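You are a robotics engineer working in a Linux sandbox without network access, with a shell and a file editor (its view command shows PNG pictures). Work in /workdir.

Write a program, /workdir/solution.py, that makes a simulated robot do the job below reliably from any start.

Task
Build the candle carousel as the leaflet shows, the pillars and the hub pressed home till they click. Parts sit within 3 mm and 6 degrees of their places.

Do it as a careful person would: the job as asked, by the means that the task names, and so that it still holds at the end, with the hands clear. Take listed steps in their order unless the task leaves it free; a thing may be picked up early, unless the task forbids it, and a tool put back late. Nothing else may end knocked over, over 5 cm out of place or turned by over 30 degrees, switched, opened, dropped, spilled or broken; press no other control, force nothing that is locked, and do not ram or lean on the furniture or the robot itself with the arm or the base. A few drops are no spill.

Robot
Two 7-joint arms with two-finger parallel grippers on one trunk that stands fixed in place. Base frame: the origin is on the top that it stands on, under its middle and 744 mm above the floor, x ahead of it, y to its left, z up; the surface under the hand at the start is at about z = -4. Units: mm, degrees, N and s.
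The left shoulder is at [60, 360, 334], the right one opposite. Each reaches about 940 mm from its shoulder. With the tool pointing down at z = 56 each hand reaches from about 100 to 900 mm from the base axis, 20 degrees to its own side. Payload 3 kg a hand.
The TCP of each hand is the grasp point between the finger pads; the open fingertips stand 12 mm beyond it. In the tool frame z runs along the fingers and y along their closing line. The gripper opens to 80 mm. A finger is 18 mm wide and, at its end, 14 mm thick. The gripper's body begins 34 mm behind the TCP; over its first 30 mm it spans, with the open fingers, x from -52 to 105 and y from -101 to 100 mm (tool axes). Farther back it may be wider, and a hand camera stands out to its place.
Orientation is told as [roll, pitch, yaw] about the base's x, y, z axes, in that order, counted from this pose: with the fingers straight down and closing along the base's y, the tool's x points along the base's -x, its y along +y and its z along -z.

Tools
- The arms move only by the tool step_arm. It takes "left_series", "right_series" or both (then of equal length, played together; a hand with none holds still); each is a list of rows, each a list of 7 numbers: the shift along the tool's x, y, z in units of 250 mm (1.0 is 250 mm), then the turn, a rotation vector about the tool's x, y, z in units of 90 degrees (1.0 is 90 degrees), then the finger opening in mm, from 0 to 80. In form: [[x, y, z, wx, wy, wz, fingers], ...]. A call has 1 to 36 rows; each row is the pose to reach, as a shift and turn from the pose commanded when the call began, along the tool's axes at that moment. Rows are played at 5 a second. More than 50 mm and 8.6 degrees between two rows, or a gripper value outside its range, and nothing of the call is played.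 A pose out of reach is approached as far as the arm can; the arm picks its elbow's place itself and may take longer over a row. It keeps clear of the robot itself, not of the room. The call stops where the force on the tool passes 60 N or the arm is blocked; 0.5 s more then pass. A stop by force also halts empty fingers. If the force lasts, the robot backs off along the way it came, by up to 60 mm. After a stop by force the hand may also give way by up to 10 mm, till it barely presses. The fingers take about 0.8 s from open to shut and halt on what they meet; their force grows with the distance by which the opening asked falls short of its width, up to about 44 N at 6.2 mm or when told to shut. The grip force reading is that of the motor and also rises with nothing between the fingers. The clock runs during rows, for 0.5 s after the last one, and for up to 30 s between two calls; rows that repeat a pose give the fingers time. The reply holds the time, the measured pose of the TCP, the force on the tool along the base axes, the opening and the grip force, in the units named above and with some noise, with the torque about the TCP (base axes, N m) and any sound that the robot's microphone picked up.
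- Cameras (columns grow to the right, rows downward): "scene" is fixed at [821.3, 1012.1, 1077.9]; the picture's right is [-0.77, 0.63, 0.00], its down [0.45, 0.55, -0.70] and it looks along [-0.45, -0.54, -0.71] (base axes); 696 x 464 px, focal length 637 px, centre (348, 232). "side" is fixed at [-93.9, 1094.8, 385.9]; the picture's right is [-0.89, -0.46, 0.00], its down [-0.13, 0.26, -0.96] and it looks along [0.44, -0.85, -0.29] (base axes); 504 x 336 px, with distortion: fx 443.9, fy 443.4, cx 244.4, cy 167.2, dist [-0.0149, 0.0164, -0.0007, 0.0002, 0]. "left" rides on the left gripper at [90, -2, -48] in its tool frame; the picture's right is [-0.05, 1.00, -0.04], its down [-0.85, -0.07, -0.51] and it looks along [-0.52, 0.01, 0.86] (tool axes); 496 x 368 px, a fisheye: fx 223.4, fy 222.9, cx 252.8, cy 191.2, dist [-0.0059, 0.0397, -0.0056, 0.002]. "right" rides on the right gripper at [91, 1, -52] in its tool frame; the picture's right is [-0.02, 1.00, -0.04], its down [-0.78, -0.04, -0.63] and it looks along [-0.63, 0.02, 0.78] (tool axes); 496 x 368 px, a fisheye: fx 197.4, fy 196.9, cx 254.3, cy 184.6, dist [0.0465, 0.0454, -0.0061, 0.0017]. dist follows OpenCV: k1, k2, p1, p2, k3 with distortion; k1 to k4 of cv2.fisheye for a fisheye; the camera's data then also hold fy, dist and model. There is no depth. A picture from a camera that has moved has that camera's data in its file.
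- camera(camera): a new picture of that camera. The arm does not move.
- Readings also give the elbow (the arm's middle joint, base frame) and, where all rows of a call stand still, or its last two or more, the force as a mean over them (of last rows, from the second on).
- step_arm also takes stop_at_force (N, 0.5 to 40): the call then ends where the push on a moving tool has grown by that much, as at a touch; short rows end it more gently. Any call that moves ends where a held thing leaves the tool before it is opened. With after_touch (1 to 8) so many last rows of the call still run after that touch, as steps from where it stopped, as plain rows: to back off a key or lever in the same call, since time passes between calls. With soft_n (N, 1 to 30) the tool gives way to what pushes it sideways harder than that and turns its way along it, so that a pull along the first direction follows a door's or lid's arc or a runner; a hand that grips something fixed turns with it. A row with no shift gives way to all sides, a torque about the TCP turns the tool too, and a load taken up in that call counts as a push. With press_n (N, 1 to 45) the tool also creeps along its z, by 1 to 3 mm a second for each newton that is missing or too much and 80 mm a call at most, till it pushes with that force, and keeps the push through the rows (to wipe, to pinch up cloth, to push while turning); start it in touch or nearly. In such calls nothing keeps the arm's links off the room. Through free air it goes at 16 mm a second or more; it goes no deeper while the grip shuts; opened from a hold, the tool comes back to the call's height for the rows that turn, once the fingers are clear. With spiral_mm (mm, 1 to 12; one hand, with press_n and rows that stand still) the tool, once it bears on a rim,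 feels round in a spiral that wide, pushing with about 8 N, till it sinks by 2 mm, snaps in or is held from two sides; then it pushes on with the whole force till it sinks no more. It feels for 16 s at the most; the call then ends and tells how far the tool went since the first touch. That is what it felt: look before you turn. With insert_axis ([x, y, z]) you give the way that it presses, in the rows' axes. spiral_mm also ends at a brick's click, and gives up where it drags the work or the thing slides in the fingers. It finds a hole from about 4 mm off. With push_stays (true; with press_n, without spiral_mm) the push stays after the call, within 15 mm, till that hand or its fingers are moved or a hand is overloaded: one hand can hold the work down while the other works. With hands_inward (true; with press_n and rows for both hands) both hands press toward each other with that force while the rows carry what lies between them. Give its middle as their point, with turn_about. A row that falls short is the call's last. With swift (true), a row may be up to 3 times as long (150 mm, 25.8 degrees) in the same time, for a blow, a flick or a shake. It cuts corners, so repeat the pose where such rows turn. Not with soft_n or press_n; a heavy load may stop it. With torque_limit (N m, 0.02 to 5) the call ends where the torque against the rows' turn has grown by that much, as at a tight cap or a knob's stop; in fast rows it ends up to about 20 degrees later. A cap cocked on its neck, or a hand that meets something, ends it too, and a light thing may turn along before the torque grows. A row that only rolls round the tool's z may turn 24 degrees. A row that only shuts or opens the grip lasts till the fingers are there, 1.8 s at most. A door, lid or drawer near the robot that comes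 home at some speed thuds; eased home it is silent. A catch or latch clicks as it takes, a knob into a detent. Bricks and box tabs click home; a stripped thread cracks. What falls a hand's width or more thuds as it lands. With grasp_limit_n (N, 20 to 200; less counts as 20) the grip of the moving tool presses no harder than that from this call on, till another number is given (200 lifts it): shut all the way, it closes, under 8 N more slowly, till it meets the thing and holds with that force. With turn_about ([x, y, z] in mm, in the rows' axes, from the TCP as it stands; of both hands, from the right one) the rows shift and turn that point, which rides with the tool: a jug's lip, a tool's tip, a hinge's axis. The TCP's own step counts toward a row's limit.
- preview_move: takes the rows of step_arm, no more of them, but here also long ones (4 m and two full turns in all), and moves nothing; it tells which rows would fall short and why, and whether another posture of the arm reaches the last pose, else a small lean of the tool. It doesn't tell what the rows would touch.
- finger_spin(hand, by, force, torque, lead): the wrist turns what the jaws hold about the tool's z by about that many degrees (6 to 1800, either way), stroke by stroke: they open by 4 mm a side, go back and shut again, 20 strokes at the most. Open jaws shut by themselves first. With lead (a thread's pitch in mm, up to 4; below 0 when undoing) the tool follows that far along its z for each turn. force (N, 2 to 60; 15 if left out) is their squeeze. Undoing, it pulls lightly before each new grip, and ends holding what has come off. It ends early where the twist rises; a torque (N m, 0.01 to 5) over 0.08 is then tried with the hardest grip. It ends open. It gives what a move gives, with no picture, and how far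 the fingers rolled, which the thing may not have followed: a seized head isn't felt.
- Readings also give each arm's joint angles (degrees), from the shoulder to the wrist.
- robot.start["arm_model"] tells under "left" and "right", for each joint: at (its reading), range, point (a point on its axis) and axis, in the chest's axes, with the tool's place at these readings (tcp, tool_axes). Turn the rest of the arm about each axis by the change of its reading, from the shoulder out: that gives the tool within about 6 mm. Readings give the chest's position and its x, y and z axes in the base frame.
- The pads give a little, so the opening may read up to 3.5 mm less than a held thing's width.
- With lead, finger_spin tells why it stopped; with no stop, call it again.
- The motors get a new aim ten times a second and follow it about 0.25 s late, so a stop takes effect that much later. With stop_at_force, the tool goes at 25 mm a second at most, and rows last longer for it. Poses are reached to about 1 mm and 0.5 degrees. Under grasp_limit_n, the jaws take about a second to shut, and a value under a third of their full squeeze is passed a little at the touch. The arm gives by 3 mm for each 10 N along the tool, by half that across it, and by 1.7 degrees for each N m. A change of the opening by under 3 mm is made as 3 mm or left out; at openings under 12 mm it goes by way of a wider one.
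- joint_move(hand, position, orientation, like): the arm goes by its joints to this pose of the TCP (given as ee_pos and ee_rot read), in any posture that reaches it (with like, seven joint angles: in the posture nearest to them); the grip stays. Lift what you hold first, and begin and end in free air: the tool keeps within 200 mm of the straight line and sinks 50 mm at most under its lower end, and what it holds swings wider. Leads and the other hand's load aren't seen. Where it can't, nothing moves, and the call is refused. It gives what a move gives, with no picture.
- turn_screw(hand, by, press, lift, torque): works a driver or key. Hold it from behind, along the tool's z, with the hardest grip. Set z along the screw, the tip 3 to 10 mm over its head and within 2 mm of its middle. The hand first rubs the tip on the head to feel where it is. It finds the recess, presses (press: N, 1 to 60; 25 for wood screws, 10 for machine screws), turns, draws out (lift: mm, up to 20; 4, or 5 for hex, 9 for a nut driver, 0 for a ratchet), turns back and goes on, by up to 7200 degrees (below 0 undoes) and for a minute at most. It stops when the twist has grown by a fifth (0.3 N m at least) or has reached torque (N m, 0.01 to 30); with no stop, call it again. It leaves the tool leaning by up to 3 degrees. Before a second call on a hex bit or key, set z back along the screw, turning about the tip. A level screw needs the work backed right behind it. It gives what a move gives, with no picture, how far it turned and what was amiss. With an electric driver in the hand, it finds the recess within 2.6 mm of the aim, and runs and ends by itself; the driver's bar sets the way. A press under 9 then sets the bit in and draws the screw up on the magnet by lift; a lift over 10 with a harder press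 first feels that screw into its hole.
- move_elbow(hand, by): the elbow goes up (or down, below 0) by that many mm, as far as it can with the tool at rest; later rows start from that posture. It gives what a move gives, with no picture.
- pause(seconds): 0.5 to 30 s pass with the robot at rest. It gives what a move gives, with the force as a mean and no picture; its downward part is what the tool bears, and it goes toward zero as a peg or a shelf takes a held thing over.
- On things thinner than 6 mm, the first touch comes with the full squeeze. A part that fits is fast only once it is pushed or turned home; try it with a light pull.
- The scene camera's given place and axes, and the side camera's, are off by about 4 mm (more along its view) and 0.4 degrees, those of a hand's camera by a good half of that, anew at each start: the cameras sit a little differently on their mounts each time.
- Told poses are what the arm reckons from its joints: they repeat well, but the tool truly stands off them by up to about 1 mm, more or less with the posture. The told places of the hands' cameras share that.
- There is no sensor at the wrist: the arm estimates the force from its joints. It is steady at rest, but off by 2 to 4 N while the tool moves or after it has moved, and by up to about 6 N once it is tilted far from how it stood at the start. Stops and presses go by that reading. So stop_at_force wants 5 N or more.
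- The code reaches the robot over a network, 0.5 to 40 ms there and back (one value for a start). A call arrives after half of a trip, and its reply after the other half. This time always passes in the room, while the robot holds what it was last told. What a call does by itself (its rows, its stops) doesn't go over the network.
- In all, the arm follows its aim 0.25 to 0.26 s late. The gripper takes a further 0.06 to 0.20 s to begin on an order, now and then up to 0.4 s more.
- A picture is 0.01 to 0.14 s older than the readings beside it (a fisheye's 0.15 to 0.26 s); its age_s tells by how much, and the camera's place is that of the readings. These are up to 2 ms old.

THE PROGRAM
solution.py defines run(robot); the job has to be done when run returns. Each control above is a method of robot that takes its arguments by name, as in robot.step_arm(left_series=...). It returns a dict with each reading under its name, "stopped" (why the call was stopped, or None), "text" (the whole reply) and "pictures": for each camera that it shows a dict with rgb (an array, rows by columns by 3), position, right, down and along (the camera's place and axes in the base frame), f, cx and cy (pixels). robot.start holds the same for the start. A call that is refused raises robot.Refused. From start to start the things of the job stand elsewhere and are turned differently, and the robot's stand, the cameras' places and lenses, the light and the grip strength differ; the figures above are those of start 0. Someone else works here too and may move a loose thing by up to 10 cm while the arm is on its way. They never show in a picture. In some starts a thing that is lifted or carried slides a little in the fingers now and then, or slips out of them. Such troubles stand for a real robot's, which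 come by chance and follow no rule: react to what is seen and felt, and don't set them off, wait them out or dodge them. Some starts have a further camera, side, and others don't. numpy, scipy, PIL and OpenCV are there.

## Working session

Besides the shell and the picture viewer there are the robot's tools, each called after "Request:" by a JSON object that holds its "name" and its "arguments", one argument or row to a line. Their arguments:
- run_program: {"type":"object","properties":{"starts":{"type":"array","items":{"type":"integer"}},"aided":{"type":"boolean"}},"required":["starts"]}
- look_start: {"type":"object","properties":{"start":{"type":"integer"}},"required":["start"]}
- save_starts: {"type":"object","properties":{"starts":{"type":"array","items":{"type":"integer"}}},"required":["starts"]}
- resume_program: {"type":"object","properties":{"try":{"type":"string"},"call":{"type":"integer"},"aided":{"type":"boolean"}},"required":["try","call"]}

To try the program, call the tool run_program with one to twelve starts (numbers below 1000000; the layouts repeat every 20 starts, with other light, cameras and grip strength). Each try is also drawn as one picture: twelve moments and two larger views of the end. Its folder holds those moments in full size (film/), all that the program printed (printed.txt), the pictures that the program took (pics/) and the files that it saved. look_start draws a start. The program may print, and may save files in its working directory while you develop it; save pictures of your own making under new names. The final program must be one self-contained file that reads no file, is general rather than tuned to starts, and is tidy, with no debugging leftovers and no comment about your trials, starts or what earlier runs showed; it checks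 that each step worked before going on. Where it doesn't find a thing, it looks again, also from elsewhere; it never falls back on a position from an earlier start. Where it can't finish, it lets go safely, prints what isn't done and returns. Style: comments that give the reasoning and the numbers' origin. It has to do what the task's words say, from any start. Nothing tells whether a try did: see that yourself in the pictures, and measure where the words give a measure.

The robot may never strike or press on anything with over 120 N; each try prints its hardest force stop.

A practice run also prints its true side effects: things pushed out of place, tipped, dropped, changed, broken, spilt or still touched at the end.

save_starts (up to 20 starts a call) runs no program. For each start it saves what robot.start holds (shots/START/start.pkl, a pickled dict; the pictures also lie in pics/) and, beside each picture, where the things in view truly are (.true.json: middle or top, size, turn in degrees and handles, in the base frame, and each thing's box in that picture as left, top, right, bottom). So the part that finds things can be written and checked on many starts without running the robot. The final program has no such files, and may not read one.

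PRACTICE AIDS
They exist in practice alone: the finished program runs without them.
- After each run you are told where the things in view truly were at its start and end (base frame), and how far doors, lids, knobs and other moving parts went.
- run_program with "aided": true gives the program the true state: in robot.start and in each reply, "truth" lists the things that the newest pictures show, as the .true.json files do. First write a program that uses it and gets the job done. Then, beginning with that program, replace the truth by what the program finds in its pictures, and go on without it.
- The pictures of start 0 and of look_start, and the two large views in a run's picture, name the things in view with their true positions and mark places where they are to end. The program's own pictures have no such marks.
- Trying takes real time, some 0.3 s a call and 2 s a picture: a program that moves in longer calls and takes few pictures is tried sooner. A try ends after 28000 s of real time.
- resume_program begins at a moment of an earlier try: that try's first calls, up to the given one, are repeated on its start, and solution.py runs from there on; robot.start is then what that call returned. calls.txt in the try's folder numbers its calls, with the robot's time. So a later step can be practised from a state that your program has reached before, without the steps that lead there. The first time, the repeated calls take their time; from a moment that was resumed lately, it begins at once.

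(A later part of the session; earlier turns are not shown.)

```bash
cd /workdir && cat src/k_build.py
```

```text
# ---------------------------------------------------------------------------
# Building
# ---------------------------------------------------------------------------
# The leaflet's steps, in its order. A place is (part, what it goes on, radius, angle, height, depth of the fit).
STEPS = [
    [("spindle", "base", 0, 0, 22, 24)],
    [("disc", "base", 0, 0, 51.3, 185.7)],
    [(kind, "disc", PEG_RING, angle, 6.3, 10.2) for kind, (_, angle) in SPOTS.items()],
    [("candle", "base", CANDLE_RING, angle, 22.8, 15.2) for angle in (30, 150, 270)],
    [("pillar", "base", PILLAR_RING, angle, 24, 16) for angle in (90, 210, 330)],
    [("crown", "base", 0, 0, 189.8, 46.6)],
    [("hub", "crown", 0, 0, 32.5, 14.5)],
    [("vane", "hub", VANE_RING, angle, 21, 18.2) for angle in range(0, 360, 60)],
]
CLICKING = ("pillar", "hub")
TIGHT = ("candle", *CLICKING)
HARDEST_PRESS = 50  # N; no fit needs more than 42, and the reading may be off by 6
CLICKS = {"click", "snap"}  # what the microphone may call it
THREADED = ("disc", "crown", "hub")  # they go over the spindle
ASIDE = {"disc": 110, "crown": 50, "hub": 50, "vane": 75}  # they hide their seats till they are moved this far
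# The fits have about 0.6 mm of play, and the pictures err most along the camera's view.
PROBES = [(0, 0), (1.3, 0), (-1.3, 0), (0, 1.3), (0, -1.3), (2.6, 0), (-2.6, 0)]
PATIENCE = 9  # setbacks with one part before the job is given up

Source = namedtuple("Source", "grip posture pose seat local")


class Builder:
    def __init__(self, robot):
        self.world = World()
        self.arms = left, right = [Arm(robot, name, self.world) for name in ("left", "right")]
        left.other, right.other = right, left
        self.lookout = Lookout(self.world, self.arms)
        self.seats, self.flaws = {}, []
        self.arm, self.source = left, None  # the arm at work, and where it took its part from
        self.tray_way_back = None
        self.failures = []  # tool poses at which something went wrong

    def open_seats(self, step):
        """The seats of a step that are still empty."""
        scale = self.world.scale
        for kind, owner, radius, angle, height, depth in step:
            period = 120 if kind == "disc" else PERIODS.get(kind, 1)
            local = upright(polar(radius, angle, height) * scale, angle)
            self.seats.setdefault((kind, angle), Seat(kind, self.world.the(owner), local, depth * scale, period))
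        seats = [self.seats[kind, angle] for kind, _, _, angle, _, _ in step]
        return [seat for seat in seats if all(thing.seat is not seat for thing in self.world.things)]

    def build(self):
        setbacks = 0
        while (seats := next(filter(None, map(self.open_seats, STEPS)), None)) or self.tray_way_back:
            try:
                if self.arm.has_slid:
                    self.sight_held(self.arm, self.arm.look())
                self.lookout.find_lost(self.arm)
                if self.arm.held and setbacks % 4 == 3:  # a fresh grip may do better
                    self.put_back()
                if not seats:
                    self.return_tray()
                elif not self.free_vanes(seats) and self.advance(seats) in seats:
                    setbacks = 0
            except Failed as failure:
                print(f"{seats[0].kind if seats else 'tray'}: {failure}")
                setbacks += 1
                if setbacks > PATIENCE or isinstance(failure, Missing):
                    raise

    def free_vanes(self, seats):
        """Slides the tray outward once all vanes left on it are too near the shoulder; tells whether it did."""
        arm, vanes = self.arms[1], [thing for thing in self.world.on_tray() if thing.kind == "vane"]
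        if seats[0].kind != "vane" or self.arm.held or self.tray_way_back or not 0 < len(vanes) < COUNTS["vane"]:
            return False
        if max(norm((vane.pose[:3, 3] - arm.chain.shoulder)[:2]) for vane in vanes) > EASY_REACH:
            return False
        path = plan_tray_path(self.world, arm, vanes)
        if path:
            self.slide_tray(path, [path[0], self.world.the("tray").pose])
        return bool(path)

    def return_tray(self):
        self.slide_tray(self.tray_way_back, None)

    def slide_tray(self, path, way_back):
        """Drags the tray by its rack through these poses."""
        def level(T):
            return upright((*T[:2, 3], self.world.table), bearing(T[:3, 0]))

        def follow(T):
            for thing, place in places.items():
                thing.pose = level(T) @ place

        self.arm = arm = self.arms[1]
        tray = self.world.the("tray")
        stand = plan_tray_grip(self.world, arm, path, self.failures)
        arm.other.park()
        self.take_hold(stand, RACK_GRIP)
        grasp = inverse(level(tray.pose)) @ arm.pose
        places = {thing: inverse(level(tray.pose)) @ thing.pose for thing in [tray, *self.world.on_tray()]}
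        try:
            # It weighs about 4 N, so a push of 15 N means that it has met something.
            if any(arm.feel(level(T) @ grasp, force=15) > 15 for T in path):
                way_back = way_back or path[-1:]
                raise Failed("the tray met something")
        finally:
            self.tray_way_back = way_back
            follow(arm.pose @ inverse(grasp))
            arm.grip(RACK_GRIP.opening)
            arm.move(shifted(arm.pose, 90 * UP))
        follow(self.sight(tray, [arm.look()]).pose)

    def next_move(self, seats):
        world, moves = self.world, []
        held = [arm.held for arm in self.arms if arm.held]
        # The sockets are free till the pillars come: a part can stand on one to be gripped anew.
        sockets = [pose(polar(PILLAR_RING, angle, 39.5) * world.scale) for angle in (90, 210, 330)]
        for kind in sorted({thing.kind for thing in held or seats}):
            things = held or [thing for thing in world.all(kind) if thing.seat not in self.seats.values()]
            goals = [seat for seat in seats if seat.kind == kind]
            stages = [Seat(kind, world.the("base"), socket, 0, 60) for socket in sockets]
            if kind != "disc":
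                move = plan_move(world, self.arms, things, goals, GRIPS[kind], self.failures)
                if kind in SPOTS and not things[0].staged and not (move.place and move.place.cost < 20):
                    move = plan_move(world, self.arms, things, stages, GRIPS[kind], self.failures)
            elif things[0].seat or (held and self.source.grip is SIDE_GRIP):
                move = plan_move(world, self.arms, things, goals, SIDE_GRIP, self.failures)
            else:  # on the tray the hand can't get low enough for the side grip
                move = plan_move(world, self.arms, things, stages, GRIPS[kind], self.failures)
            moves += [move] if move.place else []
        if not moves:
            raise Failed("no hand can take it to its place")
        # Of the figures, the one with the least room goes first, while the disc is still bare.
        return max(moves, key=lambda move: move.place.cost + (move.cost - 3 * move.pick.cost if move.pick else 0))

    def advance(self, seats):
        """Picks up the next part, or puts the held one down; returns that part or its seat."""
        move = self.next_move(seats)
        stand, action = (move.pick, self.pick) if move.pick else (move.place, self.place)
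        self.arm = stand.arm
        try:
            self.arm.other.park()
            action(stand, move.grip)
        except Failed as failure:
            if not isinstance(failure, (Changed, Slipped)):
                self.failures.append(stand.tool)
            raise
        return stand.subject

    def sight(self, thing, views):
        """Corrects the pose of a thing that no hand holds, after that of what it is mounted on."""
        if thing.seat:
            self.sight(thing.parent, views)
        if thing.seat or thing.kind == "base":
            seen = self.world.sight_mounted(thing, views)
        else:
            seen = self.world.sight_loose(thing.kind, views, thing.pose, [thing])
        if seen.agreement > (0.4 if thing.kind == "spindle" else 0.5):
            thing.pose = seen.pose
        elif seen.count > 100 or not (thing.seat or thing.kind == "base"):  # a held part may hide all of it
            thing.lost = thing.parent is None
            raise Failed(f"the {thing.kind} does not show where it should be")
        return seen

    def sight_held(self, arm, view):
        """Corrects the part's pose in the fingers."""
        thing, others = arm.held, self.world.solids()

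        def fit(guess, doubt):
            return Sighting([(thing.shape, np.eye(4))], [view], guess, doubt, others, np.eye(4), in_hand=True)

        def merit(seen):
            """The picture and the opening must both agree."""
            x, y, z = apply(seen.pose, thing.shape.skin).T
            pinched = y[(np.abs(x) < 10) & (z > -9) & (z < 13)]
            return seen.agreement - 0.2 * (not len(pinched) or not -2 < np.ptp(pinched) - arm.width < 6)

        # One view tells little along its own line, and the part's height was well known when it was taken.
        seen = fit(self.source.local, (1, 0.7, 0.4, 0.7, 1.5, 4))
        if merit(seen) < 0.85 or arm.has_slid or norm((seen.pose - self.source.local)[:3, 3]) > 2:
            # It may have slid down or turned, but only between the flat pads.
            down = unit(-view.tool[2, :3] * (1, 0, 1))
            starts = (view.tool @ shifted(self.source.local, down * slide) for slide in range(0, 37, 6))
            hunted = (hunt(thing.shape, [view], T, (2.5, 0, 3, 0, 5, 0), view.tool, others) for T in starts)
            slid = max((fit(inverse(view.tool) @ T, (2, 0.7, 2, 0.7, 3, 4)) for T in hunted), key=merit)
            if merit(slid) > merit(seen) + 0.06 * (not arm.has_slid):
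                seen, self.source = slid, self.source._replace(local=slid.pose)
        arm.known_width = arm.width
        if seen.agreement < 0.5:
            raise Failed(f"the {thing.kind} does not show in the fingers as it was taken")
        thing.local = seen.pose
        view.load = [(thing.shape, view.tool @ thing.local)]
        return seen

    def take_hold(self, stand, grip):
        """Comes down on a thing, with a look from above and one from its side, and shuts the fingers on it."""
        arm, thing = stand.arm, stand.subject
        arm.grip(grip.opening)
        arm.travel(stand.posture)
        views = [self.lookout.watch(arm)]
        self.sight(thing, views)
        goal, above = thing.pose @ stand.grasp, arm.pose
        stand.confirm(goal)
        arm.move(shifted(goal, 0.7 * (above - stand.tool)[:3, 3]))
        try:
            if arm.feel(goal) > 2:
                raise Failed("the fingers touched something on their way down")
            views.append(arm.look())
            self.sight(thing, views)
            arm.settle(thing.pose @ stand.grasp)
            arm.grip(0)
            # Under the full squeeze the pads give by up to 3.5 mm.
            if not -5 < arm.width - grip.width * self.world.scale < 2 or arm.width < 2:
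                raise Failed(f"the fingers shut to {arm.width:.1f} mm")
        except Failed:
            arm.grip(grip.opening)
            arm.move(above)
            raise

    def pick(self, stand, grip):
        arm, thing = stand.arm, stand.subject
        self.take_hold(stand, grip)
        self.source = Source(grip, stand.posture, thing.pose, thing.seat, inverse(arm.pose) @ thing.pose)
        way_out = thing.pose[:3, 2] if lean_of(thing.pose) < 7 else UP
        thing.attach(arm)
        arm.known_width = arm.width
        arm.move(shifted(arm.pose, way_out * (30 if thing.kind in RACKED else 8)), 50)

    def put_back(self):
        """Sets the held part down where it was taken from."""
        arm, thing, source = self.arm, self.arm.held, self.source
        if norm((thing.pose - source.pose)[:2, 3]) > 10:
            arm.travel(source.posture)
        above = arm.pose
        self.enter(arm, shifted(source.pose, UP * (27 if thing.kind in RACKED else 12)), shifted(source.pose, -UP))
        thing.attach(source.seat and source.seat.owner, source.seat)
        arm.grip(source.grip.opening)
        arm.move(above)

    @staticmethod
    def enter(arm, outside, inside):
        """Lowers the held part from one pose toward another; where it meets a rim, it tries a little aside."""
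        thing = arm.held
        for ahead, aside in PROBES:
            probe = turn(UP * (bearing(arm.pose[:3, 1]) - 90)) @ (ahead, aside, 0)
            arm.settle(shifted(outside, probe), thing.local)
            arm.feel(shifted(inside, probe) @ inverse(thing.local), 12)
            if (outside - thing.pose)[2, 3] > min(7, (outside - inside)[2, 3] - 4):
                return
        arm.move(shifted(arm.pose, 15 * UP), 50)
        raise Failed("it found no way in")

    def place(self, stand, grip):
        arm, seat, thing = stand.arm, stand.subject, stand.arm.held
        spun = stand.grasp @ thing.local  # the part's turn in its seat
        threaded = thing.kind in THREADED and seat.depth > 0
        spindle = self.world.the("spindle")

        def over(height, share=0):
            """The part's pose over its seat; by share it follows the lean of the spindle's tip."""
            tip = apply(spindle.pose, UP * spindle.shape.skin[:, 2].max())
            return shifted(seat.pose @ pose(UP * height) @ spun, share * (tip - seat.pose[:3, 3]) * (1, 1, 0))

        arm.travel(stand.posture)
        views = [self.lookout.watch(arm)]
        self.sight_held(arm, views[0])
        if thing.kind in ASIDE and seat.depth:
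            views += arm.look_past(ASIDE[thing.kind])
        self.sight(seat.owner, views)
        if threaded:
            self.sight(spindle, views)
        stand.confirm(over(0) @ inverse(thing.local))
        arm.settle(over(seat.depth + 8, threaded), thing.local)
        views.append(arm.look())
        self.sight_held(arm, views[-1])
        if not threaded:
            self.sight(seat.owner, views)
        above, arm.heard = arm.pose, set()
        if threaded and thing.kind != "hub":
            self.enter(arm, over(seat.depth + 2.5, 1), over(seat.depth - 22, 1))
            # Once the tip is through, the part stands the spindle upright.
            for height, speed in ((seat.depth - 24, 12), (15, 25)):
                if arm.feel(over(height) @ inverse(thing.local), speed) > 3:
                    arm.move(above, 50)
                    raise Failed("it caught on the spindle")
            self.enter(arm, over(14), over(-1.5))
        else:
            self.enter(arm, over(seat.depth + 2.5, threaded), over(-1.5))
        if seat.height_of(thing) < seat.depth - 3 and (thing.kind in TIGHT or seat.height_of(thing) > 1.5):
            self.press(arm, seat)
        if seat.height_of(thing) > 2.5 and not arm.heard & CLICKS:
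            short = seat.height_of(thing)
            arm.move(above, 50)
            raise Failed(f"it stopped {short:.1f} mm above its place")
        if thing.kind in CLICKING and not arm.heard & CLICKS:
            self.flaws.append(f"a {thing.kind} was pressed with {HARDEST_PRESS} N, but no click was heard")
        thing.staged = not seat.depth
        thing.attach(seat.owner, seat)
        thing.pose = over(0) @ pose(axes=turn((0, 2 * (thing.kind == "vane"), 0)))  # a vane droops in its hole
        arm.grip(arm.width + (9 if thing.kind in ("vane", *SPOTS) else 16))
        if grip is SIDE_GRIP:
            arm.move(arm.pose @ pose((0, 0, -30)))
        arm.move(shifted(arm.pose, UP * 45))
        views = [arm.look()]
        self.check(thing, views)
        if thing.kind in ("spindle", "disc", *SPOTS) and seat.depth:  # its lean follows the load
            self.sight(spindle, views)

    def sits_right(self, thing, views):
        """Whether the views show a mounted part within the task's 3 mm and 6 degrees, and that sighting."""
        self.sight(thing.parent, views)
        seen = self.world.sight_mounted(thing, views)
        off = inverse(thing.seat.pose) @ seen.pose
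        return seen.agreement > 0.45 and norm(off[:3, 3]) < 3 and lean_of(off) < 6, seen

    def check(self, thing, views):
        """A part that isn't in its seat, not even from other sides, is to be taken up again."""
        if self.sits_right(thing, views)[0]:
            return
        right, seen = self.sits_right(thing, views + self.arm.look_around(thing.middle, 170))
        if right or not thing.seat.depth and seen.agreement > 0.45:
            return
        if thing.kind in CLICKING or (thing.kind in THREADED and seen.agreement > 0.45):
            self.flaws.append(f"a {thing.kind} does not show right in its place")  # pulling at it would lift the rest
        elif seen.agreement > 0.45:
            owner = thing.seat.owner
            thing.pose, thing.seat = seen.pose, Seat(thing.kind, owner, inverse(owner.pose) @ seen.pose, 0, 360)
            raise Failed("it sits askew")
        else:
            thing.attach(None)
            thing.lost = True
            raise Failed("it has not stayed in its place")

    def press(self, arm, seat):
        """Presses the held part home. The arm gives way, so that a step of 3 mm adds only some 7 N."""
        thing, start, rest, aim = arm.held, arm.pose, arm.force, arm.pose
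        most = HARDEST_PRESS if thing.kind in TIGHT else 14
        for _ in range(16):
            # Each step also undoes the arm's giving way sideways, which would tilt the part.
            before, goal = arm.pose, pose((*start[:2, 3], arm.pose[2, 3] - 3), start[:3, :3])
            if arm.heard & CLICKS:
                break
            if arm.line(goal)["stopped"]:
                return  # the robot has backed off by itself
            aim, force = aim @ inverse(before) @ goal, norm(arm.force - rest)
            on_its_floor = force > 16 and (before - arm.pose)[2, 3] < 0.4 and seat.height_of(thing) < 0.7
            if force > most or (on_its_floor and thing.kind not in CLICKING):
                break
        arm.line(arm.pose @ inverse(aim) @ arm.pose)  # the aim comes back to where the tool is

    def let_go(self):
        """Opens the hand only once its part bears on something: its old place, or else whatever is below."""
        try:
            self.put_back()
        except Failed:
            if self.arm.held:
                drop = self.arm.held.skin[:, 2].min() - self.world.table
                self.arm.feel(shifted(self.arm.pose, -UP * drop))
                self.arm.held.attach(None)
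                self.arm.grip(self.arm.width + 16)

    def finish(self):
        """Leaves the hands empty and clear, and tells what isn't done."""
        for step in ([self.let_go] if self.arm.held else []) + [self.arm.park, self.arm.other.park]:
            try:
                step()
            except Failed as failure:
                self.flaws.append(str(failure))
        done = [key for key, seat in self.seats.items() if any(thing.seat is seat for thing in self.world.things)]
        left = [kind for step in STEPS for kind, _, _, angle, _, _ in step if (kind, angle) not in done]
        if left:
            self.flaws.append("not mounted: " + ", ".join(left))
        print("Not done: " + "; ".join(self.flaws) if self.flaws else "The carousel is built.")


def run(robot):
    builder = Builder(robot)
    try:
        builder.lookout.survey()
        builder.build()
    except Failed as failure:
        builder.flaws.append(str(failure))
    builder.finish()
```

```bash
cd /workdir && cat src/g_world.py src/j_survey.py
```

```text
# ---------------------------------------------------------------------------
# What is known of the table: every thing's pose, found in pictures
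# ---------------------------------------------------------------------------
TRAY_FLOOR = 4.8  # above the table
RIM_TOP, RACK_TOP = 16.0, 27.0  # trays and racks aren't sought; only the fingers go lower than these
RACKED = ("spindle", "candle", "pillar", "vane")  # they stand in the holes of racks
RACK = Shape(rod("brown", 12, 0, RACK_TOP))  # what hides their feet
TALLEST = 240.0  # the spindle in its bearing; the leaflet is higher only far back
# How many there are of each. They are sought in this order: the bold ones explain their colours first.
COUNTS = {"base": 1, "leaflet": 1, "disc": 1, "crown": 1, "hub": 1, "vane": 6, "pillar": 3, "tree": 1, "candle": 3,
          "toadstool": 1, "bell": 1, "spindle": 1, "tray": 1}
FLAT = ("base", "leaflet", "tray")  # they stand on the table itself and are never lifted
# After this turn about its axis a thing looks the same. The others are round.
PERIODS = {"base": 120, "crown": 120, "hub": 60, "disc": 360, "vane": 360, "leaflet": 360, "tray": 360, "block": 90}
TABLE = vec(360, 0, 0), (280, 780)  # middle and half sides of what the arms can reach
SEEN = 0.55  # things that are there agree with their outline by 0.7 or more, look-alikes by under 0.5


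class Thing:
    """It lies loose (no parent), is held (an arm) or is mounted on another thing."""

    def __init__(self, kind, shape, T):
        self.kind, self.shape = kind, shape
        self.parent, self.local, self.seat = None, T, None
        self.lost = False  # it has left the pose that is kept here
        self.staged = False  # it has been put down once to be gripped anew
        self.doubts = 0  # how often it was taken for gone and found in its place

    @property
    def pose(self):
        return self.local if self.parent is None else self.parent.pose @ self.local

    @pose.setter
    def pose(self, T):
        self.local = T if self.parent is None else inverse(self.parent.pose) @ T

    @property
    def middle(self):
        return apply(self.pose, self.shape.middle)

    def attach(self, parent, seat=None):
        T = self.pose
        self.parent, self.seat = parent, seat
        self.pose = T

    @property
    def is_lost(self):
        return self.lost or (isinstance(self.parent, Thing) and self.parent.is_lost)

    @property
    def skin(self):
        return apply(self.pose, self.shape.skin)


def nearest(views, point, count=3):
    shown = [view for view in views if view.shows(view.pixels(point))]
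    return sorted(shown, key=lambda view: norm(view.eye - point))[:count]


class World:
    def __init__(self):
        self.things = []
        self.table = -4.0  # as the task says; the base then tells it better
        self.surveyed = False
        self.shapes = {}
        self.resize(0.96)

    @property
    def floor(self):
        """Up to this height there may be things that aren't known."""
        tops = [thing.skin[:, 2].max() for thing in self.things if thing.is_lost]
        return max([self.table + (TRAY_FLOOR if self.surveyed else TALLEST), *tops])

    def resize(self, scale):
        self.scale = scale
        self.shapes.update({kind: Shape(solids, scale) for kind, solids in SOLIDS.items() if kind != "leaflet"})
        for thing in self.things:
            thing.shape = self.shapes[thing.kind]

    def all(self, kind):
        return [thing for thing in self.things if thing.kind == kind]

    def the(self, kind):
        if not self.all(kind):
            raise Failed(f"the {kind} was not found")
        return self.all(kind)[0]

    def resting(self, without=()):
        """The things whose places are known and that no hand holds."""
        return [thing for thing in self.things if thing not in without and not thing.is_lost
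                and (thing.parent is None or isinstance(thing.parent, Thing))]

    def on_tray(self):
        """The loose parts that lie on the right tray."""
        tray = self.the("tray")
        return [thing for thing in self.resting() if thing.parent is None and thing.kind not in FLAT
                and tray.shape.distance(apply(inverse(tray.pose), [thing.middle]) * (1, 1, 0) + UP)[0] < 0]

    def solids(self, without=()):
        return [(thing.shape, thing.pose) for thing in self.resting(without)]

    def obstacles(self, without=()):
        """Balls (x, y, z, radius) that cover the things."""
        balls = [np.zeros((0, 4))]
        steadied = any(crown.seat for crown in self.all("crown"))
        for thing in self.resting(without):
            points, radius = thing.shape.skin, 0
            if thing.kind == "leaflet":
                sheet = apply(SHEET, grid([0], range(-207, 208, 18), range(0, 300, 17)))
                points, radius = np.vstack([sheet, grid(range(0, 200, 18), (-207, 207), [0])]) * thing.shape.scale, 8
            elif thing.kind == "spindle" and thing.seat and not steadied:
                radius = 0.015 * points[:, 2]  # it wobbles in its bearing
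            balls.append(np.c_[apply(thing.pose, points), np.zeros(len(points)) + radius])
        return np.vstack(balls)

    def stances(self, kind):
        """The poses, over the origin, in which this kind of thing is laid out."""
        foot = 0 if kind in FLAT else {"crown": 11, "vane": 13.2}.get(kind, TRAY_FLOOR)  # on rests, in a rack
        lean = {"spindle": 2.5, "vane": 2}.get(kind, 0)  # the play in their holes
        if kind in ("leaflet", "tray"):
            yaws = range(-40, 41, 4)
        elif kind in PERIODS:
            yaws = range(0, PERIODS[kind], 10 if kind in ("disc", "hub") else 6)
        else:
            yaws = range(0, 360, 30) if lean else [0]
        return [pose(UP * (self.table + foot), turn(UP * yaw) @ turn((0, lean, 0))) for yaw in yaws]

    def tumbles(self, kind):
        """The poses, over the origin, in which it may lie after a fall: on the table, on a rack or across its edge."""
        shape, poses = self.shapes[kind], []
        rests = shape.rests
        if kind not in ("vane", "crown"):  # the others look the same however far they have rolled
            rests = {round(3 * down[2]): down for down in rests}.values()
        for down, (slope, ground) in product(rests, ((0, 3), (0, 14), (0, RACK_TOP), (-1, 3), (1, 3), (-2, 3), (2, 3))):
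            axes = turn_onto(down + 1e-6, -UP)
            length = axes[:, 0 if kind == "vane" else 2]
            axes = turn(unit(np.cross(length + 1e-3, UP)) * slope * min(550 / shape.radius, 15)) @ axes
            T = pose((*-(axes @ shape.middle)[:2], self.table + ground - (shape.skin @ axes[2]).min()), axes)
            poses += [upright((0, 0, 0), yaw) @ T for yaw in range(0, 360, 6)]
        return poses

    def is_fallen(self, kind, T):
        return kind not in FLAT and (lean_of(T) > 7 or abs(T[2, 3] - self.stances(kind)[0][2, 3]) > 7)

    def sight_loose(self, kind, views, guess, without=(), reach=5.0):
        shape = self.shapes[kind]
        middle = apply(guess, shape.middle)
        lean = 3 if kind in ("spindle", "vane") else 0.5
        doubt, others = (6, 6, 2, lean, lean, 10 * (kind in PERIODS)), self.solids(without)
        if kind == "crown" or self.is_fallen(kind, guess):  # the crown often lies askew on its rests
            doubt, reach = (6, 6, 6, 8, 8, 10), 1.6 * reach
        elif kind in RACKED:
            others.append((RACK, pose((*guess[:2, 3], self.table))))
        elif kind in ("leaflet", "tray"):
            doubt, reach = (15, 15, 1, 0.2, 0.2, 6), 3 * reach
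        elif kind == "base":
            doubt = (6, 6, 3, 0, 0, 10)
        views = nearest(views, middle, 6 if kind == "leaflet" else 3)
        return Sighting([(shape, np.eye(4))], views, guess, doubt, others, pose(middle), reach=reach)

    def is_free(self, shape, T):
        """Whether a shape can be at T without reaching into a known thing; the tray's holes aren't known."""
        for other, place in self.solids(self.all("tray")) if shape is not self.shapes["tray"] else []:
            if norm(apply(place, other.middle) - apply(T, shape.middle)) < other.radius + shape.radius:
                for a, b, into in ((shape, other, inverse(place) @ T), (other, shape, inverse(T) @ place)):
                    if b.distance(apply(into, [point for point, _ in a.core])).min() < -1:
                        return False
        return True

    def search(self, kind, views, centre, span, count=1, fallen=False):
        """Up to count sightings, near centre, of things of this kind that aren't known yet."""
        shape, found, tried = self.shapes[kind], [], 0
        if kind == "spindle" and not fallen:
            return self.search_spindle(views, centre, span)
        for guess in likely_places(shape, views, self.tumbles(kind) if fallen else self.stances(kind), centre, span):
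            if not self.is_free(shape, guess):
                continue
            if fallen:
                middle = apply(guess, shape.middle)
                guess = hunt(shape, nearest(views, middle), guess, (4, 4, 4, 6, 6, 6), pose(middle), self.solids())
            seen = self.sight_loose(kind, views, guess)
            if 0.3 < seen.agreement < 0.8:
                seen = self.sight_loose(kind, views, seen.pose)
            if kind == "disc" and seen.agreement > 0.3:  # only the colours of its spots tell these turns apart
                seen = max((self.sight_loose(kind, views, seen.pose @ upright((0, 0, 0), yaw))
                            for yaw in (0, 120, 240)), key=lambda seen: seen.agreement)
            if seen.agreement > SEEN and self.is_free(shape, seen.pose):
                found.append(seen)
            found.sort(key=lambda seen: -seen.agreement)
            middles = [apply(seen.pose, shape.middle) for seen in found]
            found = [seen for k, seen in enumerate(found)
                     if all(norm(middles[k] - better) > (30 if kind == "vane" else 12) for better in middles[:k])]
            tried += 1
            if tried > (3 if kind in FLAT else 20) + count or sum(seen.agreement > 0.75 for seen in found) >= count:
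                break
        return found[:count]

    def add_missing(self, views, kinds=COUNTS, least=SEEN):
        """Seeks all over the table what hasn't been found yet; tells whether all is known then."""
        for kind in kinds:
            missing = COUNTS[kind] - len(self.all(kind))
            if missing:
                found = self.search_leaflet(views) if kind == "leaflet" else self.search(kind, views, *TABLE, missing)
                self.things += [Thing(kind, self.shapes[kind], seen.pose) for seen in found
                                if seen.agreement > least or kind in ("spindle", *FLAT)]
        return all(len(self.all(kind)) == COUNTS[kind] for kind in kinds)

    def search_spindle(self, views, centre, span):
        """Steel may be as grey as the table, so the spindle is sought where its block seems to be."""
        shape, found = self.shapes["spindle"], []
        for block in self.search("block", views, centre, span, 3):
            leaning = hunt(shape, nearest(views, apply(block.pose, shape.middle), 4), block.pose,
                           (0.3, 0.3, 0, 1.5, 1.5, 0), shifted(block.pose, 28 * UP), self.solids())
            seen = self.sight_loose("spindle", views, leaning)
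            found += [(2 * block.agreement + seen.agreement, seen)] if seen.agreement > 0.35 else []
        return [max(found, key=lambda pair: pair[0])[1]] if found else []

    def search_leaflet(self, views):
        """It stands behind the base, and its size varies apart from that of the parts."""
        found = []
        for size in (0.97, 1.0, 1.03, 0.94, 1.06, 0.91, 1.09):
            self.shapes["leaflet"] = shape = Shape(SOLIDS["leaflet"], size)
            found += [(seen, shape) for seen in self.search("leaflet", views, self.the("base").middle + (330, 0, 0), 260)]
            if any(seen.agreement > 0.8 for seen, _ in found):
                break
        if not found:
            return []
        seen, self.shapes["leaflet"] = max(found, key=lambda pair: pair[0].agreement)
        return [seen]

    def is_gone(self, thing, view):
        """Whether the view shows plainly that a thing is no longer where it was."""
        if norm(thing.middle - view.eye) > 420 or thing.doubts > 1:
            return False
        line = Outline(view, thing.shape, thing.pose, self.solids([thing]) + view.load)
        if len(line.points) < max(15, 0.4 * line.whole):
            return False
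        scores, count = line.scores(moved_copies(thing.pose, grid(range(-4, 5), range(-4, 5), [0])), count=50)
        return scores.max() < 0.3 * count

    def sight_mounted(self, thing, views):
        """The base, or a part on it, together with the parts that are fixed to that one."""
        fixed = [other for other in self.things if other.parent is thing
                 and (thing.kind in ("disc", "hub") or other.kind == "pillar")]
        members = [(thing.shape, np.eye(4))] + [(other.shape, other.local) for other in fixed]
        others = self.solids([thing, *fixed])
        if thing.kind == "base":
            return Sighting(members, views, thing.pose, (6, 6, 0.1, 0, 0, 5), others, reach=5)
        if thing.kind == "spindle":  # it leans in its bearing
            return max((Sighting(members, views, guess, (1, 1, 0.5, 2, 2, 0), others, reach=9)
                        for guess in (thing.pose, thing.seat.pose)), key=lambda seen: seen.agreement)
        # The play in its seat is small, so each fit starts from the seat's middle.
        guess = pose(thing.seat.pose[:3, 3], thing.pose[:3, :3])
        doubt = (1.5, 1.5, 1, 2, 2, 6 * (thing.kind in PERIODS))
        seen = Sighting(members, views, guess, doubt, others, reach=5)
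        if thing.kind in ("disc", "hub") and seen.agreement < 0.8:  # they spin freely, so every turn is tried
            def score(yaw):
                T = guess @ upright((0, 0, 0), yaw)
                found = [Outline(view, shape, T, others + view.load, 5, offset).scores(T[None], 4)
                         for shape, offset in members]
                return sum(score[0] for score, _ in found) / (3 + sum(count for _, count in found)) - abs(yaw) / 2000
            view = max(views, key=lambda view: sum(len(line.points) for line in seen.lines if line.view is view))
            spun = Sighting(members, views, guess @ upright((0, 0, 0), max(range(-180, 180, 6), key=score)),
                            doubt, others, reach=5)
            if spun.agreement > seen.agreement + 0.05:
                return spun
        return seen


# ---------------------------------------------------------------------------
# Keeping the picture of the table true: the first survey, and the search for what has moved
# ---------------------------------------------------------------------------
class Lookout:
    def __init__(self, world, arms):
        self.world, self.arms = world, arms

    def sweep(self, arm, x=350, height=365):
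        """Views of this arm's half of the table; tilted by 30 degrees, its camera looks straight down."""
        arm.other.park()
        views = [arm.look_from(arm.viewpoint(vec(x + ahead, y * arm.side, height + up), 0, tilt)
                               for up in (0, 60, 160) for ahead, tilt in ((0, 30), (50, 30), (0, 15)))
                 for y in (540, 370, 200, 30)]
        return [view for view in views if view]

    def survey(self):
        """Finds every thing, the table's height, the parts' scale and the cameras' true places."""
        world, views = self.world, []
        # The arm that stands farther out has the freer way.
        for arm in sorted(self.arms, key=lambda arm: -arm.side * arm.pose[1, 3]):
            arm.park()
        for arm in self.arms:
            own = self.sweep(arm)
            arm.camera.gains = np.median([white_balance(view.rgb) for view in own], axis=0)
            for view in own:
                view.balance()
            find_pads(arm.camera, own)
            views += own
        for x, least in ((250, 0.68), (480, 0.62), (None, SEEN)):  # doubtful finds wait for more views
            if (world.all("base") or self.find_base(views)) and world.add_missing(views, least=least):
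                break
            if x:
                views += [view for arm in self.arms[::-1] for view in self.sweep(arm, x)]
        for kind, count in COUNTS.items():
            if len(world.all(kind)) < count:
                raise Missing(f"only {len(world.all(kind))} of {count} were found: {kind}")
        world.surveyed = True
        for arm, size_doubt in zip(self.arms[::-1], (0.02, 0.001)):
            self.calibrate_camera(arm, size_doubt)
        for thing in world.things:
            seen = world.sight_loose(thing.kind, views, thing.pose, [thing])
            if thing.kind != "base" and seen.agreement > SEEN:
                thing.pose = seen.pose

    def find_base(self, views):
        """The sizes vary by some percent, so several are tried."""
        world = self.world
        for scale in (0.96, 0.93, 0.99, 0.90, 1.02):
            world.resize(scale)
            if world.add_missing(views, ["base"]):
                base = world.the("base")
                for arm in self.arms:
                    own = nearest([view for view in views if view.camera is arm.camera], base.middle)
                    self.adopt(*calibrate(arm.camera, own, base.shape, base.pose, 0.03))
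                return True
        return False

    def adopt(self, base_pose, size):
        self.world.the("base").pose = base_pose
        self.world.table = base_pose[2, 3]
        self.world.resize(self.world.scale * size)

    def calibrate_camera(self, arm, size_doubt):
        """Close views of the bare base, from both sides and with the fingers at several openings."""
        world, base = self.world, self.world.the("base")
        arm.other.park()
        for _ in range(3):
            heading, views = bearing(base.middle - arm.chain.shoulder), []
            for yaw, tilt, height, opening in ((-90, 0, 104, 80), (0, 40, 134, 50), (0, 0, 84, 20), (90, 0, 104, 80)):
                arm.grip(opening)
                view = arm.look_from(pose(base.pose[:3, 3] + polar(15, heading + yaw + swing, height + up),
                                          tool_axes(heading + yaw + swing, tilt + more))
                                     for up in (0, 40, 90, 160) for more in (0, 20, -20) for swing in (0, 25, -25))
                if view and self.follow_moves(arm, view):
                    break
                views += [view] if view else []
            else:
                for _ in range(2):
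                    self.adopt(*calibrate(arm.camera, views, base.shape, base.pose, size_doubt, world.solids([base])))
                return
        raise Failed("the base does not stay in its place")

    def follow_moves(self, arm, view):
        """Finds again whatever the view shows to have left its place; tells whether the arm went to look."""
        gone = [thing for thing in self.world.things if thing.parent is None and self.world.is_gone(thing, view)]
        for thing in gone:
            print(f"the {thing.kind} is not where it was")
            thing.lost = True
        self.find_lost(arm)
        return bool(gone)

    def watch(self, arm):
        """A view in which all things are where they were."""
        view = arm.look()
        if self.follow_moves(arm, view):
            raise Changed("something was moved")
        return view

    def find_lost(self, arm):
        """Seeks each lost thing around its last place, from more and more sides, and then all over the table."""
        for thing in [thing for thing in self.world.things if thing.lost]:
            views, last = [], thing.middle
            for sides, span in (((-50, 50), 150), ((0, 100), 250)):
                views += arm.look_around(last, sides=sides)
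                if views and self.locate(thing, views, last, span):
                    break
            else:
                for x in (350, 230, 480):
                    views += self.sweep(arm, x) + self.sweep(arm.other, x)
                    if self.locate(thing, views, *TABLE):
                        break
                else:
                    raise Missing(f"the {thing.kind} was not found again")

    def locate(self, thing, views, centre, span):
        """Tells whether the views show the lost thing, standing or fallen."""
        found = self.world.search(thing.kind, views, centre, span)
        if thing.kind not in FLAT and not (found and found[0].agreement > 0.8):
            found += self.world.search(thing.kind, views, centre, span, fallen=True)
        if found:
            T = max(found, key=lambda seen: seen.agreement).pose
            if thing.kind == "base":  # of the turns that look alike, the nearest keeps the mounted parts right
                T = T @ upright((0, 0, 0), -120 * round((bearing(T[:3, 0]) - bearing(thing.pose[:3, 0])) / 120))
                T[2, 3] = self.world.table
            thing.doubts += norm(T[:3, 3] - thing.pose[:3, 3]) < 5
            thing.pose, thing.lost = T, False
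        return bool(found)
```

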